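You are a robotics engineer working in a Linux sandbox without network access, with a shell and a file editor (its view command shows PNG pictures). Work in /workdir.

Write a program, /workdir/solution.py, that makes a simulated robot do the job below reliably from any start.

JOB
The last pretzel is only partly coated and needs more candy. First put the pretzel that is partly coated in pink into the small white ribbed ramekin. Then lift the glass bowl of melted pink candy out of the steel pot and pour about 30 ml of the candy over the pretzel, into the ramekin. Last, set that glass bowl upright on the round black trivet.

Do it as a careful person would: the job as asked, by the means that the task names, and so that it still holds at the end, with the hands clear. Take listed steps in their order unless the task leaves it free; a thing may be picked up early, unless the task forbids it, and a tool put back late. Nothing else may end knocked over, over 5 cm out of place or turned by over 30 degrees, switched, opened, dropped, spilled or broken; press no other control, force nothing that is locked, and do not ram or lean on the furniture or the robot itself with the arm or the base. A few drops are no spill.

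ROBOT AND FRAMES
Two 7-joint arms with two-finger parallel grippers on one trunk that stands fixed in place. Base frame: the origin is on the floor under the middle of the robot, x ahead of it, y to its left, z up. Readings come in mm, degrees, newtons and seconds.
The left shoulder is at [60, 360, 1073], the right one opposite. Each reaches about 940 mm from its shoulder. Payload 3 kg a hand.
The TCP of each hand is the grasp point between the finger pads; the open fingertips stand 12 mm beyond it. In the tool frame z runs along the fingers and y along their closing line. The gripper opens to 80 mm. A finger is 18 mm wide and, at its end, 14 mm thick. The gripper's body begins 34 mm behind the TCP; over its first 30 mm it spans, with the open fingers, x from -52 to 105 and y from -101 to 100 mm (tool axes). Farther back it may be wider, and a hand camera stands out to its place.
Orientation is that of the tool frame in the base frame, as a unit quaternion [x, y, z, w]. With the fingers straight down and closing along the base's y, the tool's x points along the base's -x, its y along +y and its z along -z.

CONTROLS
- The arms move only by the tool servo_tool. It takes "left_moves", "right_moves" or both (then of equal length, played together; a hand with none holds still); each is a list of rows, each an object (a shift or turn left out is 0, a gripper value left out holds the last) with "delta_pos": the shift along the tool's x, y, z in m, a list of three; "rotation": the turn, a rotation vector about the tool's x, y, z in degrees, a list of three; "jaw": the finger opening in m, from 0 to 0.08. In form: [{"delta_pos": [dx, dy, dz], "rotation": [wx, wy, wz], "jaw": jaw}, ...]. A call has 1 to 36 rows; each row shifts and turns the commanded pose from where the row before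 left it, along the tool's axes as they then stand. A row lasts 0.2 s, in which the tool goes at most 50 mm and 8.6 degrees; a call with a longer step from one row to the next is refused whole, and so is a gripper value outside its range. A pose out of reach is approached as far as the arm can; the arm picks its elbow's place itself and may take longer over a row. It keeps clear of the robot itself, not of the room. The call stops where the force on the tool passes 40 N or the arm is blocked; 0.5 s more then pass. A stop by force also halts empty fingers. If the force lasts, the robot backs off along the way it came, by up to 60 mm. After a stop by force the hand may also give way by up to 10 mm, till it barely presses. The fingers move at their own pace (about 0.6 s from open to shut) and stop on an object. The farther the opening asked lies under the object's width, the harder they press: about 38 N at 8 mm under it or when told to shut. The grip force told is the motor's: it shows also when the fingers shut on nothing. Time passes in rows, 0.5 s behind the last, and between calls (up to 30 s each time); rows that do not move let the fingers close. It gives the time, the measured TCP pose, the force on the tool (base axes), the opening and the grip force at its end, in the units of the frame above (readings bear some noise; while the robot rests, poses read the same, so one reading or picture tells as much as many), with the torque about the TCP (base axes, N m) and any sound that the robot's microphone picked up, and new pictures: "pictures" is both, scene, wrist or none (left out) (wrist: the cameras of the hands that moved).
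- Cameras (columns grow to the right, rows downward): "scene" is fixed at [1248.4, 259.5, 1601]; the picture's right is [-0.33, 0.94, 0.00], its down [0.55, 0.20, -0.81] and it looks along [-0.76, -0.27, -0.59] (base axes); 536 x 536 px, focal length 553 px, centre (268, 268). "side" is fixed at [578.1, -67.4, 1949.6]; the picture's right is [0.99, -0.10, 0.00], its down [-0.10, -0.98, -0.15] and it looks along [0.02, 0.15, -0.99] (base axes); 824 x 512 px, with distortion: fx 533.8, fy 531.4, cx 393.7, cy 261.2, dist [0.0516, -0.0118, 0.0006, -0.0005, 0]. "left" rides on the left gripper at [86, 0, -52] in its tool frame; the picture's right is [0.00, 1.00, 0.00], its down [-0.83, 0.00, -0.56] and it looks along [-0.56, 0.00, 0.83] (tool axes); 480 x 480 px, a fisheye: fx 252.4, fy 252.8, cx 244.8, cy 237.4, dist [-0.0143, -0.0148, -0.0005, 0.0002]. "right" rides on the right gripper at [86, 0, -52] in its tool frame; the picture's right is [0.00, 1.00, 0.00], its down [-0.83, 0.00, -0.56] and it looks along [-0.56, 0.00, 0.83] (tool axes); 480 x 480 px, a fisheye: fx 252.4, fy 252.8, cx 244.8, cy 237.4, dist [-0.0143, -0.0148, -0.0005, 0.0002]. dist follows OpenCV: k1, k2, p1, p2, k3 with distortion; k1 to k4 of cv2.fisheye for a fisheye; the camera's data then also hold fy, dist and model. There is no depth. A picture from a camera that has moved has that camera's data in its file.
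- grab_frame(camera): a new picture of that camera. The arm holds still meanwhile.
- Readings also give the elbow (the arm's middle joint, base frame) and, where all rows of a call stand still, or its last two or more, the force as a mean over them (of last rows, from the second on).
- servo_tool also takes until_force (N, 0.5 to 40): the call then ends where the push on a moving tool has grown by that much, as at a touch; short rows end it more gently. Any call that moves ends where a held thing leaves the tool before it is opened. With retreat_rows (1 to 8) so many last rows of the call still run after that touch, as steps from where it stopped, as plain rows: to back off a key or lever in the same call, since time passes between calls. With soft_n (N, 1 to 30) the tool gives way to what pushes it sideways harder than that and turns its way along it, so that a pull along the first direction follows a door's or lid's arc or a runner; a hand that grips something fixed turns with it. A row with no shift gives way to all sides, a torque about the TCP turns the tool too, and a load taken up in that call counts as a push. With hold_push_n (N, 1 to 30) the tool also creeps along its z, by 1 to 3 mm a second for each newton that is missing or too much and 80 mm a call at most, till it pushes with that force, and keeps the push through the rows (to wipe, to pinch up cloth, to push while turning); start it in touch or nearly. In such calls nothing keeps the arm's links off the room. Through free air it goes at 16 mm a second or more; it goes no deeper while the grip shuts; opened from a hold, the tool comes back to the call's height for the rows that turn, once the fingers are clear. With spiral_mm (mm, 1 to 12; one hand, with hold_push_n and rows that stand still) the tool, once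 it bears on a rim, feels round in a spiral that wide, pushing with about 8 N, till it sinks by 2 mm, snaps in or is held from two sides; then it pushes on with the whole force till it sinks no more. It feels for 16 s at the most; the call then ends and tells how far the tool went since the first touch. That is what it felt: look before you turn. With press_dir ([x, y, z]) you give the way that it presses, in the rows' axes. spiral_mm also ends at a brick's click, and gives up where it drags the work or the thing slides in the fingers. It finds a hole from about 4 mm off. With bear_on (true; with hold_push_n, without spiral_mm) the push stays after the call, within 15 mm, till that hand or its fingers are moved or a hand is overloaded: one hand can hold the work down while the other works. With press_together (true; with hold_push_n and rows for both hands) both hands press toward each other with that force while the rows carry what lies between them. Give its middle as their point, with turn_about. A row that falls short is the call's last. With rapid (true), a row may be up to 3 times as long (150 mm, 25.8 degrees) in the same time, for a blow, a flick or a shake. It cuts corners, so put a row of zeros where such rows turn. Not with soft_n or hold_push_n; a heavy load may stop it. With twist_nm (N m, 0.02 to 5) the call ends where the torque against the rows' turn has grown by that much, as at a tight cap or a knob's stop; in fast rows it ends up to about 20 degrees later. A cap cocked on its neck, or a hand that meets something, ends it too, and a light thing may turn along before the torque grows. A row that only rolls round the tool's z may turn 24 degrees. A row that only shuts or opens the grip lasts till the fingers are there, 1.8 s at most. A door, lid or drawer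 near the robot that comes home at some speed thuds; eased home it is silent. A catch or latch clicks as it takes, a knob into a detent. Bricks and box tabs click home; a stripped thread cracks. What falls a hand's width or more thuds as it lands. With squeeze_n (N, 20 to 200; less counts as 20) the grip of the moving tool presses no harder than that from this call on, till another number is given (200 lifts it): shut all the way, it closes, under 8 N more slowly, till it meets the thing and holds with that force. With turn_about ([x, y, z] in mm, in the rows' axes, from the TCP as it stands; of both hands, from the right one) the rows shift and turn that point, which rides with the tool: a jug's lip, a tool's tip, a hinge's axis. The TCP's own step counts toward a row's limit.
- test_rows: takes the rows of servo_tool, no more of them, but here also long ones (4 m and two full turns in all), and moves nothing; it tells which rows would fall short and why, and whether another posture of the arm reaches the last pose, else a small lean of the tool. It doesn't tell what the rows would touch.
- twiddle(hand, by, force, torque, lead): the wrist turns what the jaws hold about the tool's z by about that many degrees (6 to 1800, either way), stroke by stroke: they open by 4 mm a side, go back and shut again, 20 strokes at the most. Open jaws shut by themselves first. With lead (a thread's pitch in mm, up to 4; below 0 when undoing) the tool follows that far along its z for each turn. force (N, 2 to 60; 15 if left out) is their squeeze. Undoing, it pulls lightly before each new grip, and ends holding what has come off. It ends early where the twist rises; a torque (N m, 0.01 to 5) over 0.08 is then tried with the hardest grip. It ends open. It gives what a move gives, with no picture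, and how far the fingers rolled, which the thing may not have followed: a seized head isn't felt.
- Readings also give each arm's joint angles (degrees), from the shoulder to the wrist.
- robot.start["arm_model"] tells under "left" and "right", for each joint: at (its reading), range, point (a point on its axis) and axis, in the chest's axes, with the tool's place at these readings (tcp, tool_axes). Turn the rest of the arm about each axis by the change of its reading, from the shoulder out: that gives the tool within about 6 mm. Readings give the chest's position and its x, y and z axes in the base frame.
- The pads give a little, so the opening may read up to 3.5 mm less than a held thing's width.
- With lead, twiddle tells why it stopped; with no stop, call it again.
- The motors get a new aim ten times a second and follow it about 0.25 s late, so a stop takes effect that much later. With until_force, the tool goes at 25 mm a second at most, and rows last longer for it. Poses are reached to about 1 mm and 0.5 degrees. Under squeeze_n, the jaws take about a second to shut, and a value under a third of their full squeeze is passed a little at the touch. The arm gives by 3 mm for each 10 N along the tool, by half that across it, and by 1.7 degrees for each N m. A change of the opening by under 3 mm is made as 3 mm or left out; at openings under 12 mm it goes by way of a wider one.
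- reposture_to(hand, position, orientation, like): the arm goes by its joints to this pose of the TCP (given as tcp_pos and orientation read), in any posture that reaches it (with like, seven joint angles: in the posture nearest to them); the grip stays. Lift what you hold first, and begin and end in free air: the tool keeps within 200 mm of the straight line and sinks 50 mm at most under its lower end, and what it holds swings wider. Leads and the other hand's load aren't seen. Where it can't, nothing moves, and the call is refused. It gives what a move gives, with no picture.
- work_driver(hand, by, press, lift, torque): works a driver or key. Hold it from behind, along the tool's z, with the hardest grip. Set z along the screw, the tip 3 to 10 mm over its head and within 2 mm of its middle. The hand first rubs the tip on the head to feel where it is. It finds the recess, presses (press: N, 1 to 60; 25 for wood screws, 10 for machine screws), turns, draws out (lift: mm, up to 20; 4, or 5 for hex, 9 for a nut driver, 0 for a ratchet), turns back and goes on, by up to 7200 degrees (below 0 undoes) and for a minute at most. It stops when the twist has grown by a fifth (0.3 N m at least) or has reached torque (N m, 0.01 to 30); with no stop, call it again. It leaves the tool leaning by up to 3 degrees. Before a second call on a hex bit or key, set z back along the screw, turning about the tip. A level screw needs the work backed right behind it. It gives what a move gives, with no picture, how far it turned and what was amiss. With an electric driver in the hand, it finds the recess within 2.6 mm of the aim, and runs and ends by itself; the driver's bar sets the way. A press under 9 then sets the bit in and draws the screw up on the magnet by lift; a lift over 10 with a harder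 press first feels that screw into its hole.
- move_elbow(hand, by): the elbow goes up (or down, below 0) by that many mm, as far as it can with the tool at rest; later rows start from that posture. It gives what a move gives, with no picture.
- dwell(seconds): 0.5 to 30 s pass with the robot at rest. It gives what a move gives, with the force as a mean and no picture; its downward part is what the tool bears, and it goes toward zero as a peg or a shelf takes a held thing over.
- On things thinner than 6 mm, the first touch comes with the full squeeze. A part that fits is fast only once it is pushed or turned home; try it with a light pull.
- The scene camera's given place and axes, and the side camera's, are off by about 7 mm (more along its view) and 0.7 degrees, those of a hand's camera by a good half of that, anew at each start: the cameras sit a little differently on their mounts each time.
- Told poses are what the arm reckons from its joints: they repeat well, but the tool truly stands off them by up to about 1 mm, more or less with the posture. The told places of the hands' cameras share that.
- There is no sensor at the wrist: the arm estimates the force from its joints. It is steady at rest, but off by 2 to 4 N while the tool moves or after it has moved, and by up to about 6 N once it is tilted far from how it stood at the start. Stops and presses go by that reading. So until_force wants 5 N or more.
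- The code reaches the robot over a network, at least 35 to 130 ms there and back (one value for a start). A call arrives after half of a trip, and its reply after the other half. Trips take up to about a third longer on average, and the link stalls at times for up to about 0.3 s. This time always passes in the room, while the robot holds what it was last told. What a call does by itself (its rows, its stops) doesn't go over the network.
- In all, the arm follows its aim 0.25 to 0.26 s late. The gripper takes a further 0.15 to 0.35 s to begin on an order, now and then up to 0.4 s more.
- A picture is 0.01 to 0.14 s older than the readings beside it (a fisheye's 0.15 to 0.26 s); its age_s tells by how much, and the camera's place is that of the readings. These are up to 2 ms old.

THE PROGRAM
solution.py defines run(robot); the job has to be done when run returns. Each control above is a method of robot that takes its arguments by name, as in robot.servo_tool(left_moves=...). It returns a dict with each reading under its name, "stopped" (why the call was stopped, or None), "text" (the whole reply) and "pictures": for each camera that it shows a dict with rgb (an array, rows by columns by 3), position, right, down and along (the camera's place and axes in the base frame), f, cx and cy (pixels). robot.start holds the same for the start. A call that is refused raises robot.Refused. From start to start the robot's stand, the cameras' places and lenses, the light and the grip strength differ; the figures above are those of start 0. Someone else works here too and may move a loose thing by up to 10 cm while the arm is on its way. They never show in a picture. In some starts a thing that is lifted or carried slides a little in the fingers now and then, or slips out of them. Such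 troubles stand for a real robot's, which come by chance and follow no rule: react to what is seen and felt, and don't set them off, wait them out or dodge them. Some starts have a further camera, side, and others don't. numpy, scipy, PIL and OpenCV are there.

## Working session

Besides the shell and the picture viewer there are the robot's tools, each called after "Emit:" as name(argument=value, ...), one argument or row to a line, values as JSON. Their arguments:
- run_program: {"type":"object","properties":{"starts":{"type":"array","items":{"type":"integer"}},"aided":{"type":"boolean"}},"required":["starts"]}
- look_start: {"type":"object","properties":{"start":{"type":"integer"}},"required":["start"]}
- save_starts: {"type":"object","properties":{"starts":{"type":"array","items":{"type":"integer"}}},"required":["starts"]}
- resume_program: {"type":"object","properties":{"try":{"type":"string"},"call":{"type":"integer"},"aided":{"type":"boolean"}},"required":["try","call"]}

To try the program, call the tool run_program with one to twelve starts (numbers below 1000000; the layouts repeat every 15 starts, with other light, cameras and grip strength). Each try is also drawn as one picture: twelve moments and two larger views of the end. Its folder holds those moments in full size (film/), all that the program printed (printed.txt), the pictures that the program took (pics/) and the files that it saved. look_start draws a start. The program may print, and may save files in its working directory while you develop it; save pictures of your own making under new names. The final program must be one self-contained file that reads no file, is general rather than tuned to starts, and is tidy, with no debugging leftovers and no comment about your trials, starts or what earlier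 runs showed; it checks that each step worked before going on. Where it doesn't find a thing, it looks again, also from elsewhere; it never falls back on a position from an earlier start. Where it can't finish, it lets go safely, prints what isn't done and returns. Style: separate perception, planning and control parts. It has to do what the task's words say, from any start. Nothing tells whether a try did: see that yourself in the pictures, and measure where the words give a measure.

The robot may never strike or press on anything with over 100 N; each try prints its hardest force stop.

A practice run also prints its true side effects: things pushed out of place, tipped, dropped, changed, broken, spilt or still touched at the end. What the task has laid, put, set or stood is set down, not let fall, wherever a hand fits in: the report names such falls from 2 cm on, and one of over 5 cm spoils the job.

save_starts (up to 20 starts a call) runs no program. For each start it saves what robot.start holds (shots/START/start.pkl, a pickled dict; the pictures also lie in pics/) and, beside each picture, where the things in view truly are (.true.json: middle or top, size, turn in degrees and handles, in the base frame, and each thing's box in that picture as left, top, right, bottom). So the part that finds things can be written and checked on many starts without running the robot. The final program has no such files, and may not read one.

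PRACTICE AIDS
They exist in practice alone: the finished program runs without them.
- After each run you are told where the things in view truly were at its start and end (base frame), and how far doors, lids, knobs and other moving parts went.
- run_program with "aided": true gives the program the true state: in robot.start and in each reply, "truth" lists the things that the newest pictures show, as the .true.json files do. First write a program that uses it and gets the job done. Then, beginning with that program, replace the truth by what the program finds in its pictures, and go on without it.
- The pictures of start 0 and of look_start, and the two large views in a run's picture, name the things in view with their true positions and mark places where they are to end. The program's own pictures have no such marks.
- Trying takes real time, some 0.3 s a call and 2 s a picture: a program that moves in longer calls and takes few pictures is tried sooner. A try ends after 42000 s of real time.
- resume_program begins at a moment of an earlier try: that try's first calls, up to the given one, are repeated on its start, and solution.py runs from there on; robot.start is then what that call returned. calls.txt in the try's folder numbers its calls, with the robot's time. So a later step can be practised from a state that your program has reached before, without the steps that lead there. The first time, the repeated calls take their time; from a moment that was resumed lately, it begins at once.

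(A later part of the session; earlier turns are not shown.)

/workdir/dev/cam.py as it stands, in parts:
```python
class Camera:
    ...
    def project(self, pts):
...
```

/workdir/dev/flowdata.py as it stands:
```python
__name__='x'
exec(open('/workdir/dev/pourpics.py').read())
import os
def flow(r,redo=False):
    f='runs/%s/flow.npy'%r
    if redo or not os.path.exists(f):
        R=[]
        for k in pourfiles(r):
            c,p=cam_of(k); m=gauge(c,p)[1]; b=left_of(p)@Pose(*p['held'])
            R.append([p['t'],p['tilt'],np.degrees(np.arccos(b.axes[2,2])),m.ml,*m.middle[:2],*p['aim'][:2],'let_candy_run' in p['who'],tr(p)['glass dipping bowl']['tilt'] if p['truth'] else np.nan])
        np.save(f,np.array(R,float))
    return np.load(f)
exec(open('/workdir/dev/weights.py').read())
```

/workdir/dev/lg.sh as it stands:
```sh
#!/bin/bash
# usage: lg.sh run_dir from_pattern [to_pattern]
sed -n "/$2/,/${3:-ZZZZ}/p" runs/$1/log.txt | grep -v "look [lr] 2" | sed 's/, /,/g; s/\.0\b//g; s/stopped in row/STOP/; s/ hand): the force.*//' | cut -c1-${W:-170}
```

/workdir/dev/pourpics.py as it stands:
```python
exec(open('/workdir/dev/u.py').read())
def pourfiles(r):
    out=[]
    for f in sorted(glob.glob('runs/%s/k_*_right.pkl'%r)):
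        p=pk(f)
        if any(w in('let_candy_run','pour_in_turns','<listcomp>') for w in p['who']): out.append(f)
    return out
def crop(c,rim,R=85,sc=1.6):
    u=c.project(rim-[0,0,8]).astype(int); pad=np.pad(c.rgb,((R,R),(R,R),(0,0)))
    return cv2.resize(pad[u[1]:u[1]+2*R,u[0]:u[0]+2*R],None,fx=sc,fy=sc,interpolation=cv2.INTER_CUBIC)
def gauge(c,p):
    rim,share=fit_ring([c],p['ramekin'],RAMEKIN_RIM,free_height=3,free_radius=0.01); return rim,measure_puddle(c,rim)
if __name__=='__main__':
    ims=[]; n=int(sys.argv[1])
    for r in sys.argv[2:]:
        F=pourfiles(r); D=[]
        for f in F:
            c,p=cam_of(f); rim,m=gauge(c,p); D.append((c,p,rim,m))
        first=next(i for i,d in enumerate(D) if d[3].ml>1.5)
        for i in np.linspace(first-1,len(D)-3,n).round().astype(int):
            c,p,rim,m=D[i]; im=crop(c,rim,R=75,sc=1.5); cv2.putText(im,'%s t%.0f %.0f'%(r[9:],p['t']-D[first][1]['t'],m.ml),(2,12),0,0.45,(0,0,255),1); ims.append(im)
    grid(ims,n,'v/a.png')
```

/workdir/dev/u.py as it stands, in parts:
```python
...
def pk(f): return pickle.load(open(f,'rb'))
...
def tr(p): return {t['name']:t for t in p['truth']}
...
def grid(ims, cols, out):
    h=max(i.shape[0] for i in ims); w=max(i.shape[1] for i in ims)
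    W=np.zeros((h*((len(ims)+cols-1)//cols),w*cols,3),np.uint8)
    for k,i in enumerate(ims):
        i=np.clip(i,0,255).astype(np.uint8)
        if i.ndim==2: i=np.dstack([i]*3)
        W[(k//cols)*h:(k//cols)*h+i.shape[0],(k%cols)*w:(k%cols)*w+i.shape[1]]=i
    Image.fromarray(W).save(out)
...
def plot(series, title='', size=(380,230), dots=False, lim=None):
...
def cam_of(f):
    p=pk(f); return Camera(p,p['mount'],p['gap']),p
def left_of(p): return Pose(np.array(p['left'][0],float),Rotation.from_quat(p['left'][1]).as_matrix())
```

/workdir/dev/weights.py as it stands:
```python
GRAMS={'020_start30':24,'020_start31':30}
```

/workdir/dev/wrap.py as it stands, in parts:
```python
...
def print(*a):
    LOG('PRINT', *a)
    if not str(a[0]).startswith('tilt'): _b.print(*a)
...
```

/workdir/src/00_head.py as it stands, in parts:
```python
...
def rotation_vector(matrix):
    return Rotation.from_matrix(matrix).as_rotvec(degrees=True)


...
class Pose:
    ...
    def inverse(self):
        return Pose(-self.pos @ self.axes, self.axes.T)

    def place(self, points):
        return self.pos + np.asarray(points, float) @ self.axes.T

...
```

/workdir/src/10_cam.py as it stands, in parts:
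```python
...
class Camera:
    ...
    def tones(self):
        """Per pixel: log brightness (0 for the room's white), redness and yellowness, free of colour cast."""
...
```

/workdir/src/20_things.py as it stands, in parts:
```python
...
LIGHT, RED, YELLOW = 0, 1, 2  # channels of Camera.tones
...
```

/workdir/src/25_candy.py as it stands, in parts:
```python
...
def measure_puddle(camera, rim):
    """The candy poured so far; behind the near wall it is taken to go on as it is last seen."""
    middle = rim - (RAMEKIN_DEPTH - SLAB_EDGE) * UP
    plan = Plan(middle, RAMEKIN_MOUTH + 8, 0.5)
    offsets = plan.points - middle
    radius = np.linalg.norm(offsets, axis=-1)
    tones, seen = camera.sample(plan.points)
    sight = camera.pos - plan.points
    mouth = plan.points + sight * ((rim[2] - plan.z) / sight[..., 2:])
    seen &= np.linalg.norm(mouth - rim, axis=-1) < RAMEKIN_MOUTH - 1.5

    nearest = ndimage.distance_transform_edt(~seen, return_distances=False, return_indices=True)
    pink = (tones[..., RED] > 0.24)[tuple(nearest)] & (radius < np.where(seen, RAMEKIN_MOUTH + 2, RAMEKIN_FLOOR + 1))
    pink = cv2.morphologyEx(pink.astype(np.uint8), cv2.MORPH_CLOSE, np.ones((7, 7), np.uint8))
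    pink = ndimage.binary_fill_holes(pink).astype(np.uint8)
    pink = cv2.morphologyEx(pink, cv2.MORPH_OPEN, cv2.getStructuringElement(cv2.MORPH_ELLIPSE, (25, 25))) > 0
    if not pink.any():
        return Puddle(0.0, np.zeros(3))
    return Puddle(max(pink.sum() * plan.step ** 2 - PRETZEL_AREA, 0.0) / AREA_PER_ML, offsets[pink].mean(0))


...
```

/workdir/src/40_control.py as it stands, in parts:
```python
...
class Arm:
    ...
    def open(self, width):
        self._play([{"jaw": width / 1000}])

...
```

View /workdir/v/a.png

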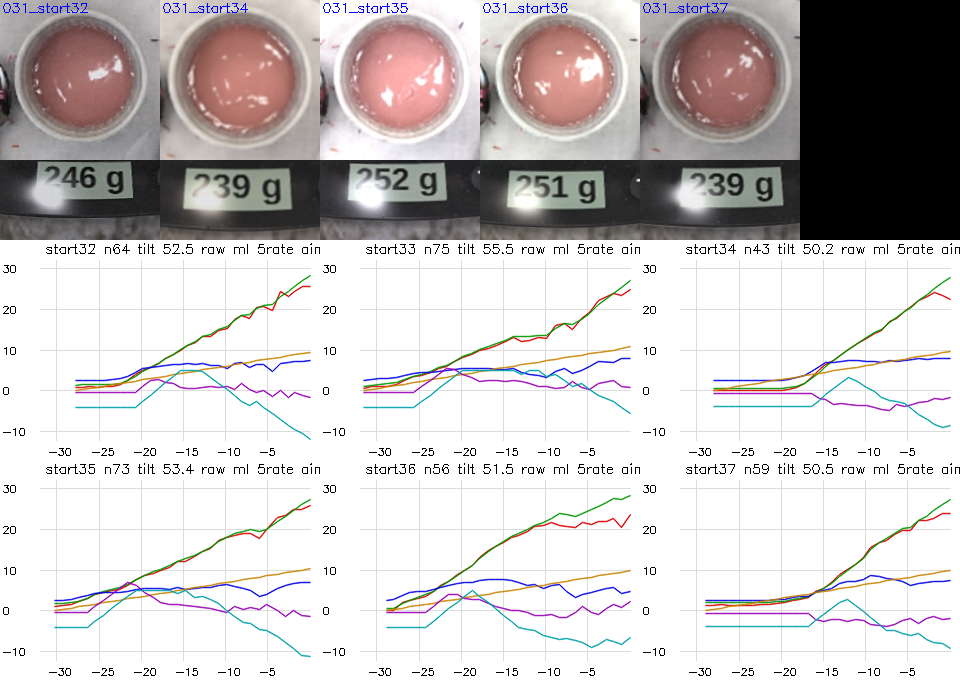

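```bash
cd /workdir; echo "GRAMS={'020_start30':24,'020_start31':30,'031_start32':46,'031_start34':39,'031_start35':52,'031_start36':51,'031_start37':39}" > dev/weights.py
cat > dev/pp2.py <<'E'
__name__='x'
exec(open('/workdir/dev/pourpics.py').read())
src=open('src/25_candy.py').read().replace("    if not pink.any():","    globals()['DBG']=(plan,pink,seen)\n    if not pink.any():"); exec(src)
ims=[]; idx=eval(sys.argv[1])
for r in sys.argv[2:]:
    F=pourfiles(r); t1=pk(F[-4])['t']
    for i in idx:
        c,p=cam_of(F[i]); rim,m=gauge(c,p); plan,pink,seen=DBG
        R,sc=65,1.5; im=crop(c,rim,R=R,sc=sc); u=c.project(rim-[0,0,8]).astype(int)
        e=pink&~ndimage.binary_erosion(pink)
        for q in ((c.project(plan.points[e][::5])-u+R+0.5)*sc).astype(int): im[q[1],q[0]]=(0,255,0)
        cv2.putText(im,'%s t%.0f %.0f'%(r[9:],p['t']-t1,m.ml),(2,190),0,0.45,(0,0,255),1); ims.append(im)
grid(ims,len(idx),'v/a.png')
E
python3 dev/pp2.py "[-32,-27,-22,-17,-12,-8,-4,-1]" 031_start34 031_start35 031_start36 031_start33
```

```text
(no output)
```

View /workdir/v/a.png

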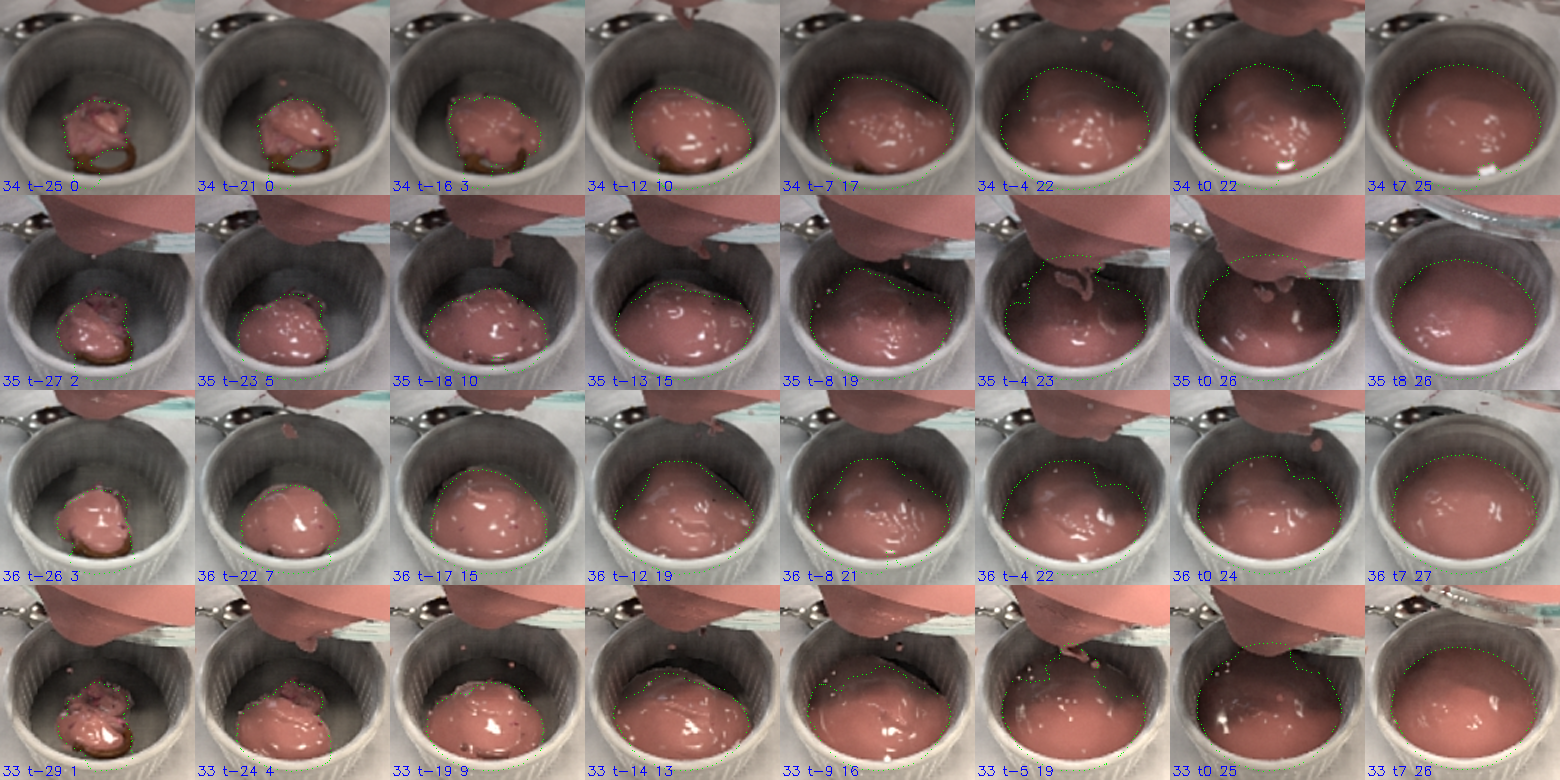

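```bash
cd /workdir; cat > dev/t.py <<'E'
__name__='x'
exec(open('/workdir/dev/pourpics.py').read())
ims=[]
for r in sorted(glob.glob('runs/020*')+glob.glob('runs/031*')):
    r=r[5:]; F=pourfiles(r); out=[]
    for f in (F[0],F[-20],F[-4]):
        p=pk(f); L=left_of(p); b=L@Pose(*p['held']); T=tr(p)['glass dipping bowl']
        e=(np.array(T['centre'])-b.place([0,0,-37]))@b.axes
        out.append('%s dt %.1f'%(np.round(e,0),T['tilt']-np.degrees(np.arccos(b.axes[2,2]))))
    U=Pose(*p['hold']); H=Pose(*p['held']); d=H@U.inverse()
    gaps=[l.split('gap')[1].split()[:2] for l in open('runs/%s/log.txt'%r) if 'let_candy_run l' in l]
    print(r,*out,'est',np.round(rotation_vector(d.axes),1),np.round(d.pos[2],0),'gap',gaps[0],gaps[-1][0])
for r,i in (('031_start33',-8),('031_start33',-17),('031_start36',-8),('031_start35',-12),('031_start34',-4),('031_start34',-32),('020_start28',-8),('031_start32',-8)):
    c,p=cam_of(pourfiles(r)[i]); u=c.project(p['ramekin']-[0,0,8]).astype(int); t=c.tones[u[1]-65:u[1]+65,u[0]-65:u[0]+65,RED]
    ims.append(cv2.resize(cv2.applyColorMap(np.clip(t/0.4*255,0,255).astype(np.uint8),cv2.COLORMAP_JET)[...,::-1],None,fx=1.5,fy=1.5))
grid(ims,8,'v/a.png')
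E
python3 dev/t.py
```

```text
020_start24 [-1.  1. -1.] dt -0.2 [-0.  2. -1.] dt -0.4 [-0.  1. -1.] dt 0.1 est [0. 0. 0.] -3.0 gap ['5.6', '33.9'] 5.6
020_start28 [ 1.  1. -4.] dt -0.5 [ 1.  2. -3.] dt -0.5 [ 0.  3. -3.] dt -1.1 est [-1.5  0.   1.5] -1.0 gap ['5.8', '29.9'] 6.0
020_start30 [ 1.  3. -1.] dt -4.0 [0. 6. 4.] dt -5.6 [1. 7. 5.] dt -4.9 est [ 2.6 -0.  11.1] 3.0 gap ['9.6', '21.1'] 9.3
020_start31 [ 1.  6. -2.] dt -2.9 [ 2.  7. -2.] dt -3.1 [ 1.  7. -2.] dt -2.5 est [ 1.  -0.   5.3] -1.0 gap ['7.6', '23.4'] 7.6
031_start32 [-0.  7. -5.] dt -1.2 [-1.  8. -5.] dt -1.7 [-0.  7. -5.] dt -1.1 est [0.2 0.  1.2] -5.0 gap ['6.2', '29.9'] 6.2
031_start33 [ 0.  8. -2.] dt -3.9 [ 0.  9. -3.] dt -3.4 [ 0.  8. -4.] dt -6.3 est [0.5 0.  3. ] 6.0 gap ['6.8', '25.3'] 6.5
031_start34 [-1. -1. -3.] dt 0.0 [-0. -1. -3.] dt 0.1 [-0. -0. -3.] dt -0.4 est [-1.5 -0.   1.5] -0.0 gap ['5.4', '41.5'] 5.4
031_start35 [-0.  5. -3.] dt -1.7 [ 0.  9. -3.] dt -1.8 [-0. 10. -2.] dt -2.3 est [0.3 0.  1.8] 2.0 gap ['6.5', '28.2'] 7.2
031_start36 [-0. -1. -1.] dt 0.2 [-1. -0. -0.] dt 0.2 [ 0. -0. -1.] dt -0.4 est [0. 0. 0.] -1.0 gap ['5.4', '40.9'] 5.4
031_start37 [-1. -2. -4.] dt -0.4 [-2. -1. -4.] dt -0.0 [-1. -1. -4.] dt -0.5 est [0. 0. 0.] -4.0 gap ['5.4', '40.1'] 5.4
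```

View /workdir/v/a.png

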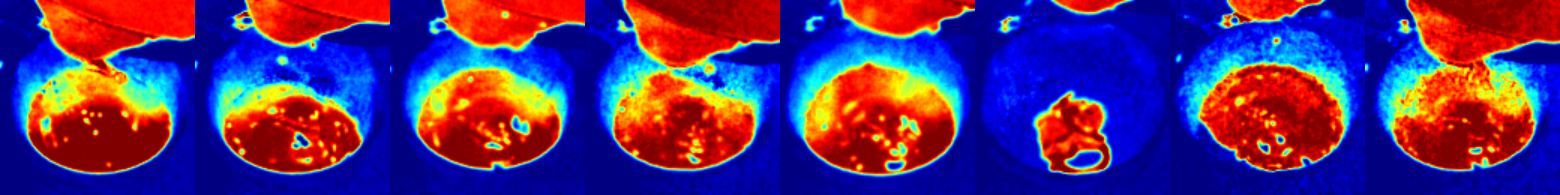

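```bash
cd /workdir; sed -i 's/RED\] > 0.24)/RED] > 0.18)/' src/25_candy.py
cat > dev/t.py <<'E'
exec(open('/workdir/dev/flowdata.py').read())
RS=[r for r in GRAMS if not r.startswith('020')]; F=[flow(r,'redo' in sys.argv) for r in RS]; S=[];S2=[]
for r,D in zip(RS,F):
    fin=D[-3:,3].mean(); D=D[D[:,8]>0]; V=GRAMS[r]/1.2; t=D[:,0]-D[-1,0]
    S.append((V+1.6*t,D[:,3])); S2.append((V+9.5*(D[:,2]-D[-1,2]),D[:,3]))
    m=np.maximum.accumulate(ndimage.median_filter(D[:,3],3))
    print(r,'V %.1f'%V,'base %.1f final %.1f'%(D[:8,3].mean(),fin),'t to stop from',np.round([-np.interp(L,m+np.arange(len(m))*1e-6,t) for L in (4,6,8,10,12,15,18,21,24)],1),'mid@10',D[np.argmax(m>10),4:6])
grid([plot(S,'gauge vs V+1.6t',size=(600,350),lim=(-12,45,0,30))],1,'v/a.png')
E
python3 dev/t.py redo; cp dev/t.py dev/pred.py
```

```text
031_start32 V 38.3 base 1.8 final 26.1 t to stop from [21.1 19.6 17.6 16.  14.3 12.2 10.5  9.   6.9] mid@10 [-1.18 -9.74]
031_start34 V 32.5 base 2.1 final 26.2 t to stop from [18.2 15.6 14.1 12.8 11.5  9.2  7.7  6.1  4.5] mid@10 [ 1.23 -6.54]
031_start35 V 43.3 base 2.0 final 27.3 t to stop from [26.1 22.7 21.  18.6 17.1 13.5 12.2 10.8  6.2] mid@10 [ -2.06 -10.14]
031_start36 V 42.5 base 2.1 final 28.0 t to stop from [24.6 23.1 21.6 20.3 18.7 17.3 15.2 13.7 10.2] mid@10 [-2.51 -8.38]
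031_start37 V 32.5 base 2.0 final 26.8 t to stop from [16.8 15.5 14.2 12.9 11.5 10.2  9.   6.1  4.1] mid@10 [ 0.38 -5.52]
```

View /workdir/v/a.png

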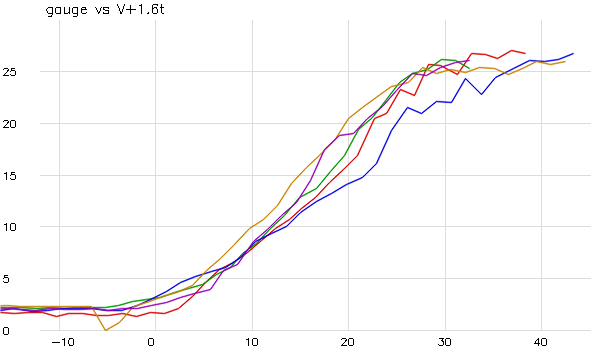

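```bash
cd /workdir; python3 - <<'E'
s=open('dev/flowdata.py').read()
s=s.replace("import os\n","import os\nsrc=open('src/25_candy.py').read().replace('    if not pink.any():',\"    globals()['AREA']=pink.sum()/4\\n    if not pink.any():\"); exec(src)\n").replace("m.ml,*m.middle","AREA,*m.middle")
open('dev/flowdata.py','w').write(s)
E
rm runs/*/flow.npy
cat > dev/pred.py <<'E'
exec(open('/workdir/dev/flowdata.py').read())
RS=list(GRAMS); F=[flow(r) for r in RS]; V=np.array([GRAMS[r]/1.2 for r in RS])
def g(A): return 0.122*np.maximum(A-1500,0)**(2/3)
def run(D,rng,g1,g2,late,c=8.5,lag=7,after=1.5):
    D=D[D[:,8]>0]; ml=rate=0
    for i in range(1,len(D)):
        dt=D[i,0]-D[i-1,0]; rate=max(rate+(c*(D[i,1]-D[i-1,1])-rate*dt)/lag,0); ml+=rate*dt; seen=g(D[i,3])
        w=1 if (seen<rng or seen>ml) else (late if seen<22 else 0)
        s=w*np.clip(seen-ml,-3,5); ml+=g1*s; rate+=g2*s
    return ml+after*rate
print(*[r[9:] for r in RS]); print(V, '\nfinal gauge',np.array([g(D[-3:,3].mean()) for D in F]))
for a in eval(sys.argv[1]):
    e=np.array([run(D,*a) for D in F])-V; print(a,np.round(e,1),'mean %.1f sd %.2f'%(e[2:].mean(),e[2:].std()))
E
python3 dev/pred.py "[(r,g1,g2,l) for r in (10,14,22) for g1,g2 in ((.5,.12),(.4,.05)) for l in (0,.3)]"
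```

```text
30 31 32 34 35 36 37
[20.   25.   38.33 32.5  43.33 42.5  32.5 ] 
final gauge [21.47 25.59 25.32 25.37 26.15 26.61 25.81]
(10, 0.5, 0.12, 0) [-0.4 -2.3 -0.3  0.5 -2.4  1.8  2.9] mean 0.5 sd 1.81
(10, 0.5, 0.12, 0.3) [-0.4 -2.3 -1.2  0.3 -5.   1.2  2. ] mean -0.5 sd 2.49
(10, 0.4, 0.05, 0) [18.1  3.7 -1.   0.1 -2.2  1.2  2. ] mean 0.0 sd 1.52
(10, 0.4, 0.05, 0.3) [16.5  1.5 -1.3  0.  -4.6  1.1  1.6] mean -0.6 sd 2.22
(14, 0.5, 0.12, 0) [-0.4 -2.3 -0.9  0.5 -3.6  1.7  2.9] mean 0.1 sd 2.24
(14, 0.5, 0.12, 0.3) [-0.4 -2.3 -1.   0.3 -4.9  1.2  2. ] mean -0.5 sd 2.42
(14, 0.4, 0.05, 0) [16.6  2.1 -1.2  0.1 -3.1  1.2  2. ] mean -0.2 sd 1.82
(14, 0.4, 0.05, 0.3) [15.4  0.4 -1.3  0.  -4.6  1.1  1.6] mean -0.6 sd 2.23
(22, 0.5, 0.12, 0) [-0.4 -2.3 -1.   0.2 -5.5  0.7  0.5] mean -1.0 sd 2.33
(22, 0.5, 0.12, 0.3) [-0.4 -2.3 -1.   0.2 -5.5  0.7  0.5] mean -1.0 sd 2.33
(22, 0.4, 0.05, 0) [12.7 -2.4 -1.4  0.  -5.4  0.8  0.9] mean -1.0 sd 2.35
(22, 0.4, 0.05, 0.3) [12.7 -2.4 -1.4  0.  -5.4  0.8  0.9] mean -1.0 sd 2.35
```

```bash
cd /workdir; python3 - <<'E'
exec(open('/workdir/dev/flowdata.py').read())
D=flow('031_start33')[-40:]
print(' '.join('%.0f:%.0f'%(0.122*max(d[3]-1500,0)**(2/3),d[9]) for d in D))
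E
grep "let_candy_run l" runs/031_start33/log.txt | sed 's/.*gap //' | awk '{printf "%s ",$1}'; echo;  grep "let_candy_run l" runs/031_start35/log.txt | sed 's/.*gap //' | awk '{printf "%s ",$1}'; echo; W=175 dev/lg.sh 031_start32 "grip_bowl.shut" "take_up_watch" | sed 's/pink .*glass/glass/; s/trive.*//' | head -24
```

```text
0:46 0:46 0:46 0:46 0:46 0:46 0:47 0:47 2:47 3:47 4:47 5:47 5:48 7:48 8:48 9:48 11:48 11:48 12:49 13:49 13:49 14:49 16:49 18:49 18:50 19:50 19:50 20:50 22:50 21:50 22:51 23:51 24:51 25:51 25:51 25:49 25:49 26:37 26:37 26:37
6.8 6.8 6.8 6.8 6.8 6.8 6.8 6.8 6.8 6.8 6.8 6.8 6.8 6.8 6.8 6.8 6.8 6.8 6.8 6.8 6.8 6.8 6.8 6.8 6.8 6.8 6.8 6.8 6.8 6.8 6.8 6.8 6.8 6.8 6.8 6.8 6.8 6.8 6.8 6.8 6.8 6.8 6.8 6.8 6.8 6.8 6.8 6.8 6.8 6.8 6.8 6.8 6.8 6.8 6.8 6.8 6.8 6.8 6.8 6.8 6.8 6.8 6.8 6.8 6.8 6.8 6.8 6.8 6.8 6.8 6.8 6.8 6.5 6.5 
6.5 6.6 6.6 6.6 6.6 6.7 6.7 6.7 6.7 6.7 6.7 6.7 6.7 6.7 6.7 6.8 6.8 6.8 6.8 6.8 6.8 6.8 6.8 6.8 6.8 6.8 6.9 6.9 6.9 6.9 6.9 6.9 7.0 7.0 7.0 7.0 7.2 7.2 7.2 7.2 7.2 7.2 7.2 7.2 7.2 7.2 7.2 7.2 7.2 7.2 7.2 7.2 7.2 7.2 7.2 7.2 7.2 7.2 7.2 7.2 7.2 7.2 7.2 7.2 7.2 7.2 7.2 7.2 7.2 7.2 7.2 7.2 
55 grip_bowl/shut l 1 t108.6 [663.5,340.4,1050.8] yaw -200 [1.1,-0.2] F [0.2,-0.9,0.4] gap 6.5 30.3 spare 150 
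56 lift_bowl/move l 6 t110.3 [663.8,340.1,1058.6] yaw -199.9 [4.8,0] F [0.4,1.3,-8.2] gap 5.7 30.5 spare 143 
57 lift_bowl/move l 9 t112.2 [663.3,341,1131.3] yaw -199.8 [7.2,-0.1] F [0.1,-0.3,-0.5] gap 0 21.7 spare 111 STOP 8 (left hand): the held thing left the tool; the commanded po
PRINT Trying the bowl again: the left arm was stopped: STOP 8 (left hand): the held thing left the tool; the commanded pose is now the measured one.
58 grip_bowl/move l 2 t113.7 [663.7,340.2,1126.5] yaw -199.8 [0.1,0] F [0.7,-1.3,0.1] gap 32.1 0 spare 122 
59 grip_bowl/look PIC left glass [641,279,1038] y-89 t0 
60 grip_bowl/move l 4 t116 [664.6,344.3,1098.3] yaw -200.3 [-0.3,-0.3] F [0,-0.8,0.5] gap 32.1 0.1 spare 133 
61 grip_bowl/feel_toward l 9 t118.4 [664.4,344.5,1062.8] yaw -199.8 [-0.2,0.2] F [0.3,0,0.9] gap 32.1 0.1 spare 148 
62 grip_bowl/move l 2 t119.4 [663.3,341.6,1064.5] yaw -200.3 [0.2,-0.2] F [1.2,1.1,0.2] gap 12.4 1.2 spare 147 
63 grip_bowl/feel_toward l 7 t121.3 [663.6,340.4,1049.7] yaw -199.8 [-0,0.2] F [-0.9,-0.7,-0.5] gap 11.9 0.1 spare 153 
64 grip_bowl/shut l 1 t122.3 [663.2,340.8,1050.5] yaw -199.7 [1.1,0.2] F [0.3,-0.1,0] gap 6.2 29.9 spare 152 
65 lift_bowl/move l 6 t124 [664,340.5,1057.2] yaw -199.9 [4.5,-0] F [1,0.8,-7.4] gap 5.4 30 spare 144 
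66 lift_bowl/move l 9 t126.4 [663.6,343,1141.3] yaw -199.6 [7.7,0.3] F [0.9,-1.6,-7.5] gap 5.4 30 spare 107 
67 check_hold/look PIC left glass [640,279,1132] y-93 t2 
68 lift_bowl/move l 2 t128.4 [663.1,340.4,1135.9] yaw -199.6 [6.7,0.1] F [0.3,-0.2,-7.9] gap 5.4 30.1 spare 111 
69 travel/move r 12 t131.3 [687.3,-161.7,1051.8] yaw -97.6 [-0.4,56.2] F [-1.1,-0.4,-1.1] gap 0 1.7 spare 174 
70 take_up_watch/move r 4 t132.7 [687.4,-161.8,1002.6] yaw -97.4 [0.2,56.4] F [0.3,1,-0.6] gap 0 1.6 spare 180 
```

```bash
cd /workdir && wc -l src/* && cat src/25_candy.py src/30_plan.py
```

```text
  101 src/00_head.py
  205 src/10_cam.py
  154 src/20_things.py
   45 src/24_held.py
   55 src/25_candy.py
  204 src/30_plan.py
  104 src/40_control.py
  441 src/50_job.py
 1309 total
# ======================================================================================
# Perception: the candy in the ramekin
# ======================================================================================

# Thick candy spreads as a slab of nearly even height, so the area that it covers tells how much there is.
SLAB_EDGE = 9.0  # height of the slab's outline over the ramekin's floor
PRETZEL_AREA = 1250.0  # mm^2
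AREA_PER_ML = 124.0
GAUGE_RANGE = 21.0  # ml; beyond that the wall hems the slab in and the area tells too little
ML_PER_DEGREE = 9.5  # what leaves the bowl as it is tilted farther
FLOW_LAG = 7.0  # s by which the flow follows the tilt


@dataclass(frozen=True)
class Puddle:
    ml: float
    middle: np.ndarray  # from the middle of the ramekin


def measure_puddle(camera, rim):
    """The candy poured so far; behind the near wall it is taken to go on as it is last seen."""
    middle = rim - (RAMEKIN_DEPTH - SLAB_EDGE) * UP
    plan = Plan(middle, RAMEKIN_MOUTH + 8, 0.5)
    offsets = plan.points - middle
    radius = np.linalg.norm(offsets, axis=-1)
    tones, seen = camera.sample(plan.points)
    sight = camera.pos - plan.points
    mouth = plan.points + sight * ((rim[2] - plan.z) / sight[..., 2:])
    seen &= np.linalg.norm(mouth - rim, axis=-1) < RAMEKIN_MOUTH - 1.5

    nearest = ndimage.distance_transform_edt(~seen, return_distances=False, return_indices=True)
    pink = (tones[..., RED] > 0.18)[tuple(nearest)] & (radius < np.where(seen, RAMEKIN_MOUTH + 2, RAMEKIN_FLOOR + 1))
    pink = cv2.morphologyEx(pink.astype(np.uint8), cv2.MORPH_CLOSE, np.ones((7, 7), np.uint8))
    pink = ndimage.binary_fill_holes(pink).astype(np.uint8)
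    pink = cv2.morphologyEx(pink, cv2.MORPH_OPEN, cv2.getStructuringElement(cv2.MORPH_ELLIPSE, (25, 25))) > 0
    if not pink.any():
        return Puddle(0.0, np.zeros(3))
    return Puddle(max(pink.sum() * plan.step ** 2 - PRETZEL_AREA, 0.0) / AREA_PER_ML, offsets[pink].mean(0))


@dataclass
class Flow:
    """Running estimate of the amount poured and the ml a second: the tilting drives it, the puddle corrects it."""
    ml: float
    rate: float = 0.0

    def update(self, seconds, tilted, seen):
        self.rate = max(self.rate + (ML_PER_DEGREE * tilted - self.rate * seconds) / FLOW_LAG, 0.0)
        self.ml += self.rate * seconds
        if seen < GAUGE_RANGE or seen > self.ml:
            surprise = float(np.clip(seen - self.ml, -3, 5))
            self.ml += 0.5 * surprise
            self.rate += 0.12 * surprise


# ======================================================================================
# Planning
# ======================================================================================

SHOULDER = {"left": np.array([60.0, 360.0, 1073.0]), "right": np.array([60.0, -360.0, 1073.0])}
MIDDLE_YAW = {"left": -54.0, "right": 56.0}  # the wrist rolls about 160 degrees to either side of this
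HAND_LENGTH, WRIST_OFFSET, ARM_LENGTH = 207.0, 88.0, 700.0

COATED_HALF = 8.0  # from the pretzel's middle to where its sides are even
SPOUT = np.array([0.0, BOWL_RADIUS, 0.0])  # bowl frame: middle of the rim, x to the grip, y to the spout
CURL = 2.0  # how far behind the spout the candy lands
READY_TILT, STEEPEST_TILT = 15.0, 75.0
USUAL_SAG = 5.5  # how far the bowl dips in a grip on its rim
BOWL_OUTLINE = np.concatenate([circle(BOWL_RADIUS, 0), circle(66, -58), circle(52, -BOWL_HEIGHT)])
HAND_OUTLINE = np.array([(x, y, z) for x in (-52, 25, 105) for y in (-100, 0, 100) for z in (-34, -64)], float)


def spare_reach(side, pose):
    """How much farther the arm could stretch at this pose of its tool."""
    fingers = pose.axes[:, 2]
    arm = SHOULDER[side] - (pose.pos - HAND_LENGTH * fingers)
    along = arm @ fingers
    return ARM_LENGTH - np.hypot(along, np.linalg.norm(arm - along * fingers) - WRIST_OFFSET)


def hand_down(pos, yaw, lean=0.0):
    return Pose(np.asarray(pos, float), turn(UP, yaw) @ turn([0, 1, 0], lean) @ DOWN)


def _yaw_and_lean(side, axes):
    _, _, z, w = Rotation.from_matrix(axes @ DOWN).as_quat()
    yaw = MIDDLE_YAW[side] + wrap(2 * np.degrees(np.arctan2(z, w)) - MIDDLE_YAW[side])
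    return yaw, rotation_vector(turn(UP, -yaw) @ axes @ DOWN)


def path(side, start, goal, step=45.0, spin=8.0):
    """Poses of a straight move with a soft start and end, yawing the way round that the wrist allows."""
    (yaw, lean), (to_yaw, to_lean) = _yaw_and_lean(side, start.axes), _yaw_and_lean(side, goal.axes)
    span = max(start.distance(goal) / step, (abs(to_yaw - yaw) + np.linalg.norm(to_lean - lean)) / spin)
    count = int(np.ceil(span)) + (2 if span > 1 else 1)
    pace = np.minimum(np.minimum(np.arange(1, count + 1), np.arange(count, 0, -1)), 3)
    return [Pose(start.pos + share * (goal.pos - start.pos),
                 turn(UP, yaw + share * (to_yaw - yaw)) @ rotation_matrix(lean + share * (to_lean - lean)) @ DOWN)
            for share in np.cumsum(pace) / pace.sum()]


def parked(side, yaw):
    """Hand down in front of its shoulder, clear of everything, where the wrist has room to turn."""
    return hand_down(SHOULDER[side] + [420, 0, 110], np.clip(yaw, MIDDLE_YAW[side] - 135, MIDDLE_YAW[side] + 135))


def route(side, start, goal):
    """Way points for an empty hand; it makes a long turn at its parking place."""
    yaws = [_yaw_and_lean(side, pose.axes)[0] for pose in (start, goal)]
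    return [parked(side, yaw) for yaw in yaws if np.ptp(yaws) > 120] + [goal]


def view_pose(eye, target, down, above=10.0):
    """Tool pose with the camera at `eye` and the target so many degrees above the picture's middle."""
    along = unit(target - eye)
    right = unit(np.cross(down, along))
    along = turn(right, -above) @ along
    axes = Rotation.from_matrix(np.array([right, np.cross(along, right), along]).T @ EYE_AXES).as_matrix()
    return Pose(eye - axes @ EYE_IN_TOOL, axes)


def view_from_above(side, target, height):
    """Tool pose that looks down on the target, from as nearly above it as the arm reaches."""
    for back in np.arange(0.0, 400.0, 20.0):
        eye = target + height * UP + back * unit(at(SHOULDER[side] - target, 0))
        pose = view_pose(eye, target, heading(180.0))
        if spare_reach(side, pose) > 15:
            break
    return pose


def survey_poses(side):
    """Views of the counter in front of one shoulder, differing enough to calibrate that hand's camera."""
    y, z, way = (250.0, 1210.0, -1) if side == "left" else (-210.0, 1170.0, 1)
    return [hand_down((x, y, z + rise), way * yaw, lean)
            for x, rise, yaw, lean in ((540, 10, 0, 20), (620, -10, 90, 0), (590, -30, 175, 55), (620, 0, 175, 25))]


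def search_spots(near):
    """Where to look for a thing: where it was, then around that place."""
    return [near] + [near + 130 * heading(azimuth) for azimuth in (0.0, 90.0, 270.0, 180.0)]


def pretzel_grip(pretzel):
    """Tool pose with the fingers across the pretzel's coated half and their tips on its support."""
    place = pretzel.pos + COATED_HALF * heading(pretzel.azimuth) + (FINGER_TIP - PRETZEL_THICKNESS / 2) * UP
    return hand_down(place, 70 + wrap(2 * (pretzel.azimuth - 70)) / 2)


def rim_grips(bowl, pot):
    """Azimuths at which to pinch the bowl's rim, those with the most room beside the pot's wall first."""
    azimuths = [a for a in (70.0, 100.0, 150.0, 200.0) if spare_reach("left", rim_grip(bowl, a).shifted(110 * UP)) > 0]
    return sorted(azimuths, key=lambda a: (bowl - pot) @ heading(a))


def rim_grip(rim, azimuth):
    return hand_down(rim + BOWL_WALL * heading(azimuth), azimuth + 90)


def grip_depth(fill):
    """How far under the rim to grip: deep, but with the fingertips out of the candy."""
    return np.clip(BOWL_HEIGHT - fill - FINGER_TIP - 6, 18, 27)


def usual_hold(tool, rim, azimuth):
    """The bowl's pose in the tool frame as it is expected once the bowl hangs in the grip."""
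    return Pose(np.zeros(3), turn([1, 0, 0], USUAL_SAG)) @ tool.inverse() @ Pose(rim, turn(UP, azimuth))


def level_bowl(rim, azimuth, hold):
    """Tool pose that holds the bowl level, with the grip at that azimuth."""
    return Pose(rim, turn(UP, azimuth)) @ hold.inverse()


def brink_tilt(fill):
    """Tilt at which candy standing that high over the bowl's foot comes near the rim."""
    return 42.5 - 1.1 * (fill - 22.0)


def tilt_speed(rate):
    """Degrees a second for a calm stream; the bowl goes back if the flow, in ml a second, is too strong."""
    return float(np.clip(0.3 * (2.6 - rate), -0.6, 0.17))


def steer(aim, puddle, side):
    """Next aim, such that the puddle grows a little to the watching camera's `side` of the ramekin's middle."""
    wanted = 4 * side + (np.clip(1.5 * (3 * side - puddle.middle), -9, 9) if puddle.ml > 3 else 0)
    return aim + np.clip(wanted - aim, -1.5, 1.5)


@dataclass(frozen=True)
class Pour:
    """A pour to the side of the grip, toward `azimuth`, with the spout kept over one spot."""
    azimuth: float
    rise: float  # room between the bowl and the ramekin's rim

    def bowl(self, target, tilt):
        axes = turn(UP, self.azimuth - 90) @ turn([1, 0, 0], -tilt)
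        lowest = ((BOWL_OUTLINE - SPOUT) @ axes.T)[:, 2].min()
        return Pose(target + CURL * heading(self.azimuth) + (self.rise - lowest) * UP - axes @ SPOUT, axes)

    def tool(self, target, tilt, hold):
        return self.bowl(target, tilt) @ hold.inverse()

    def watch(self, rim):
        """Tool pose from which the other hand sees both the spout and the inside of the ramekin."""
        target = rim - 15 * UP
        for aside in (28.0, 20.0, 10.0):
            eye = target + 185 * (np.cos(np.radians(58)) * heading(self.azimuth + aside) + np.sin(np.radians(58)) * UP)
            pose = view_pose(eye, target, -UP)
            if spare_reach("right", pose) > 10:
                break
        return pose


def _is_free(poses, hold, pot):
    """Whether the left arm reaches all these poses with hand and bowl clear of the pot, whose top is `pot`."""
    outline = np.concatenate([HAND_OUTLINE, hold.place(BOWL_OUTLINE)])
    for pose in poses:
        points = pose.place(outline) - pot
        if spare_reach("left", pose) < 0 or ((np.hypot(*points.T[:2]) < POT_REACH + 10) & (points[:, 2] < 12)).any():
            return False
    return True


def plan_pour(start, hold, rim, pot):
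    """A pour into the ramekin and the tool poses that lead to it from `start`, or None."""
    facing = azimuth_of(SHOULDER["left"] - rim) + 88
    carried = (start @ hold).pos
    for rise in (22.0, 55.0, 95.0):
        for swing in (0, 10, -10, 20, -20, 30, -30, -45, -60):
            pour = Pour(facing + swing, rise)
            tilted = [pour.tool(rim, tilt, hold) for tilt in (READY_TILT, 30, 45, 60)]
            if not _is_free(tilted, hold, pot) or spare_reach("right", pour.watch(rim)) < 0:
                continue
            for back in (0.0, 40.0, 80.0, 120.0, 180.0):
                over = at(pour.bowl(rim, READY_TILT).pos + back * heading(facing - 70), carried[2])
                via = level_bowl(over, pour.azimuth - 90, hold)
                if _is_free(path("left", start, via, 25) + path("left", via, tilted[0], 15), hold, pot):
                    return pour, [via, tilted[0]]
    return None


def trivet_watch(trivet):
    """Tool pose from which the right hand sees the trivet while the left one brings the bowl."""
    eye = trivet + 200 * heading(azimuth_of(SHOULDER["left"] - trivet) + 135) + 260 * UP
    return view_pose(eye, trivet, -UP, above=15)


def plan_set_down(trivet, hold):
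    """Tool pose that stands the bowl on the trivet, as near its middle as the arm reaches, or None."""
    facing = azimuth_of(SHOULDER["left"] - trivet)
    for back in np.arange(0.0, 36.0, 5.0):
        pose = level_bowl(trivet + back * heading(facing) + BOWL_HEIGHT * UP, facing, hold)
        if spare_reach("left", pose.shifted(45 * UP)) > -10:
            return pose
    return None
```

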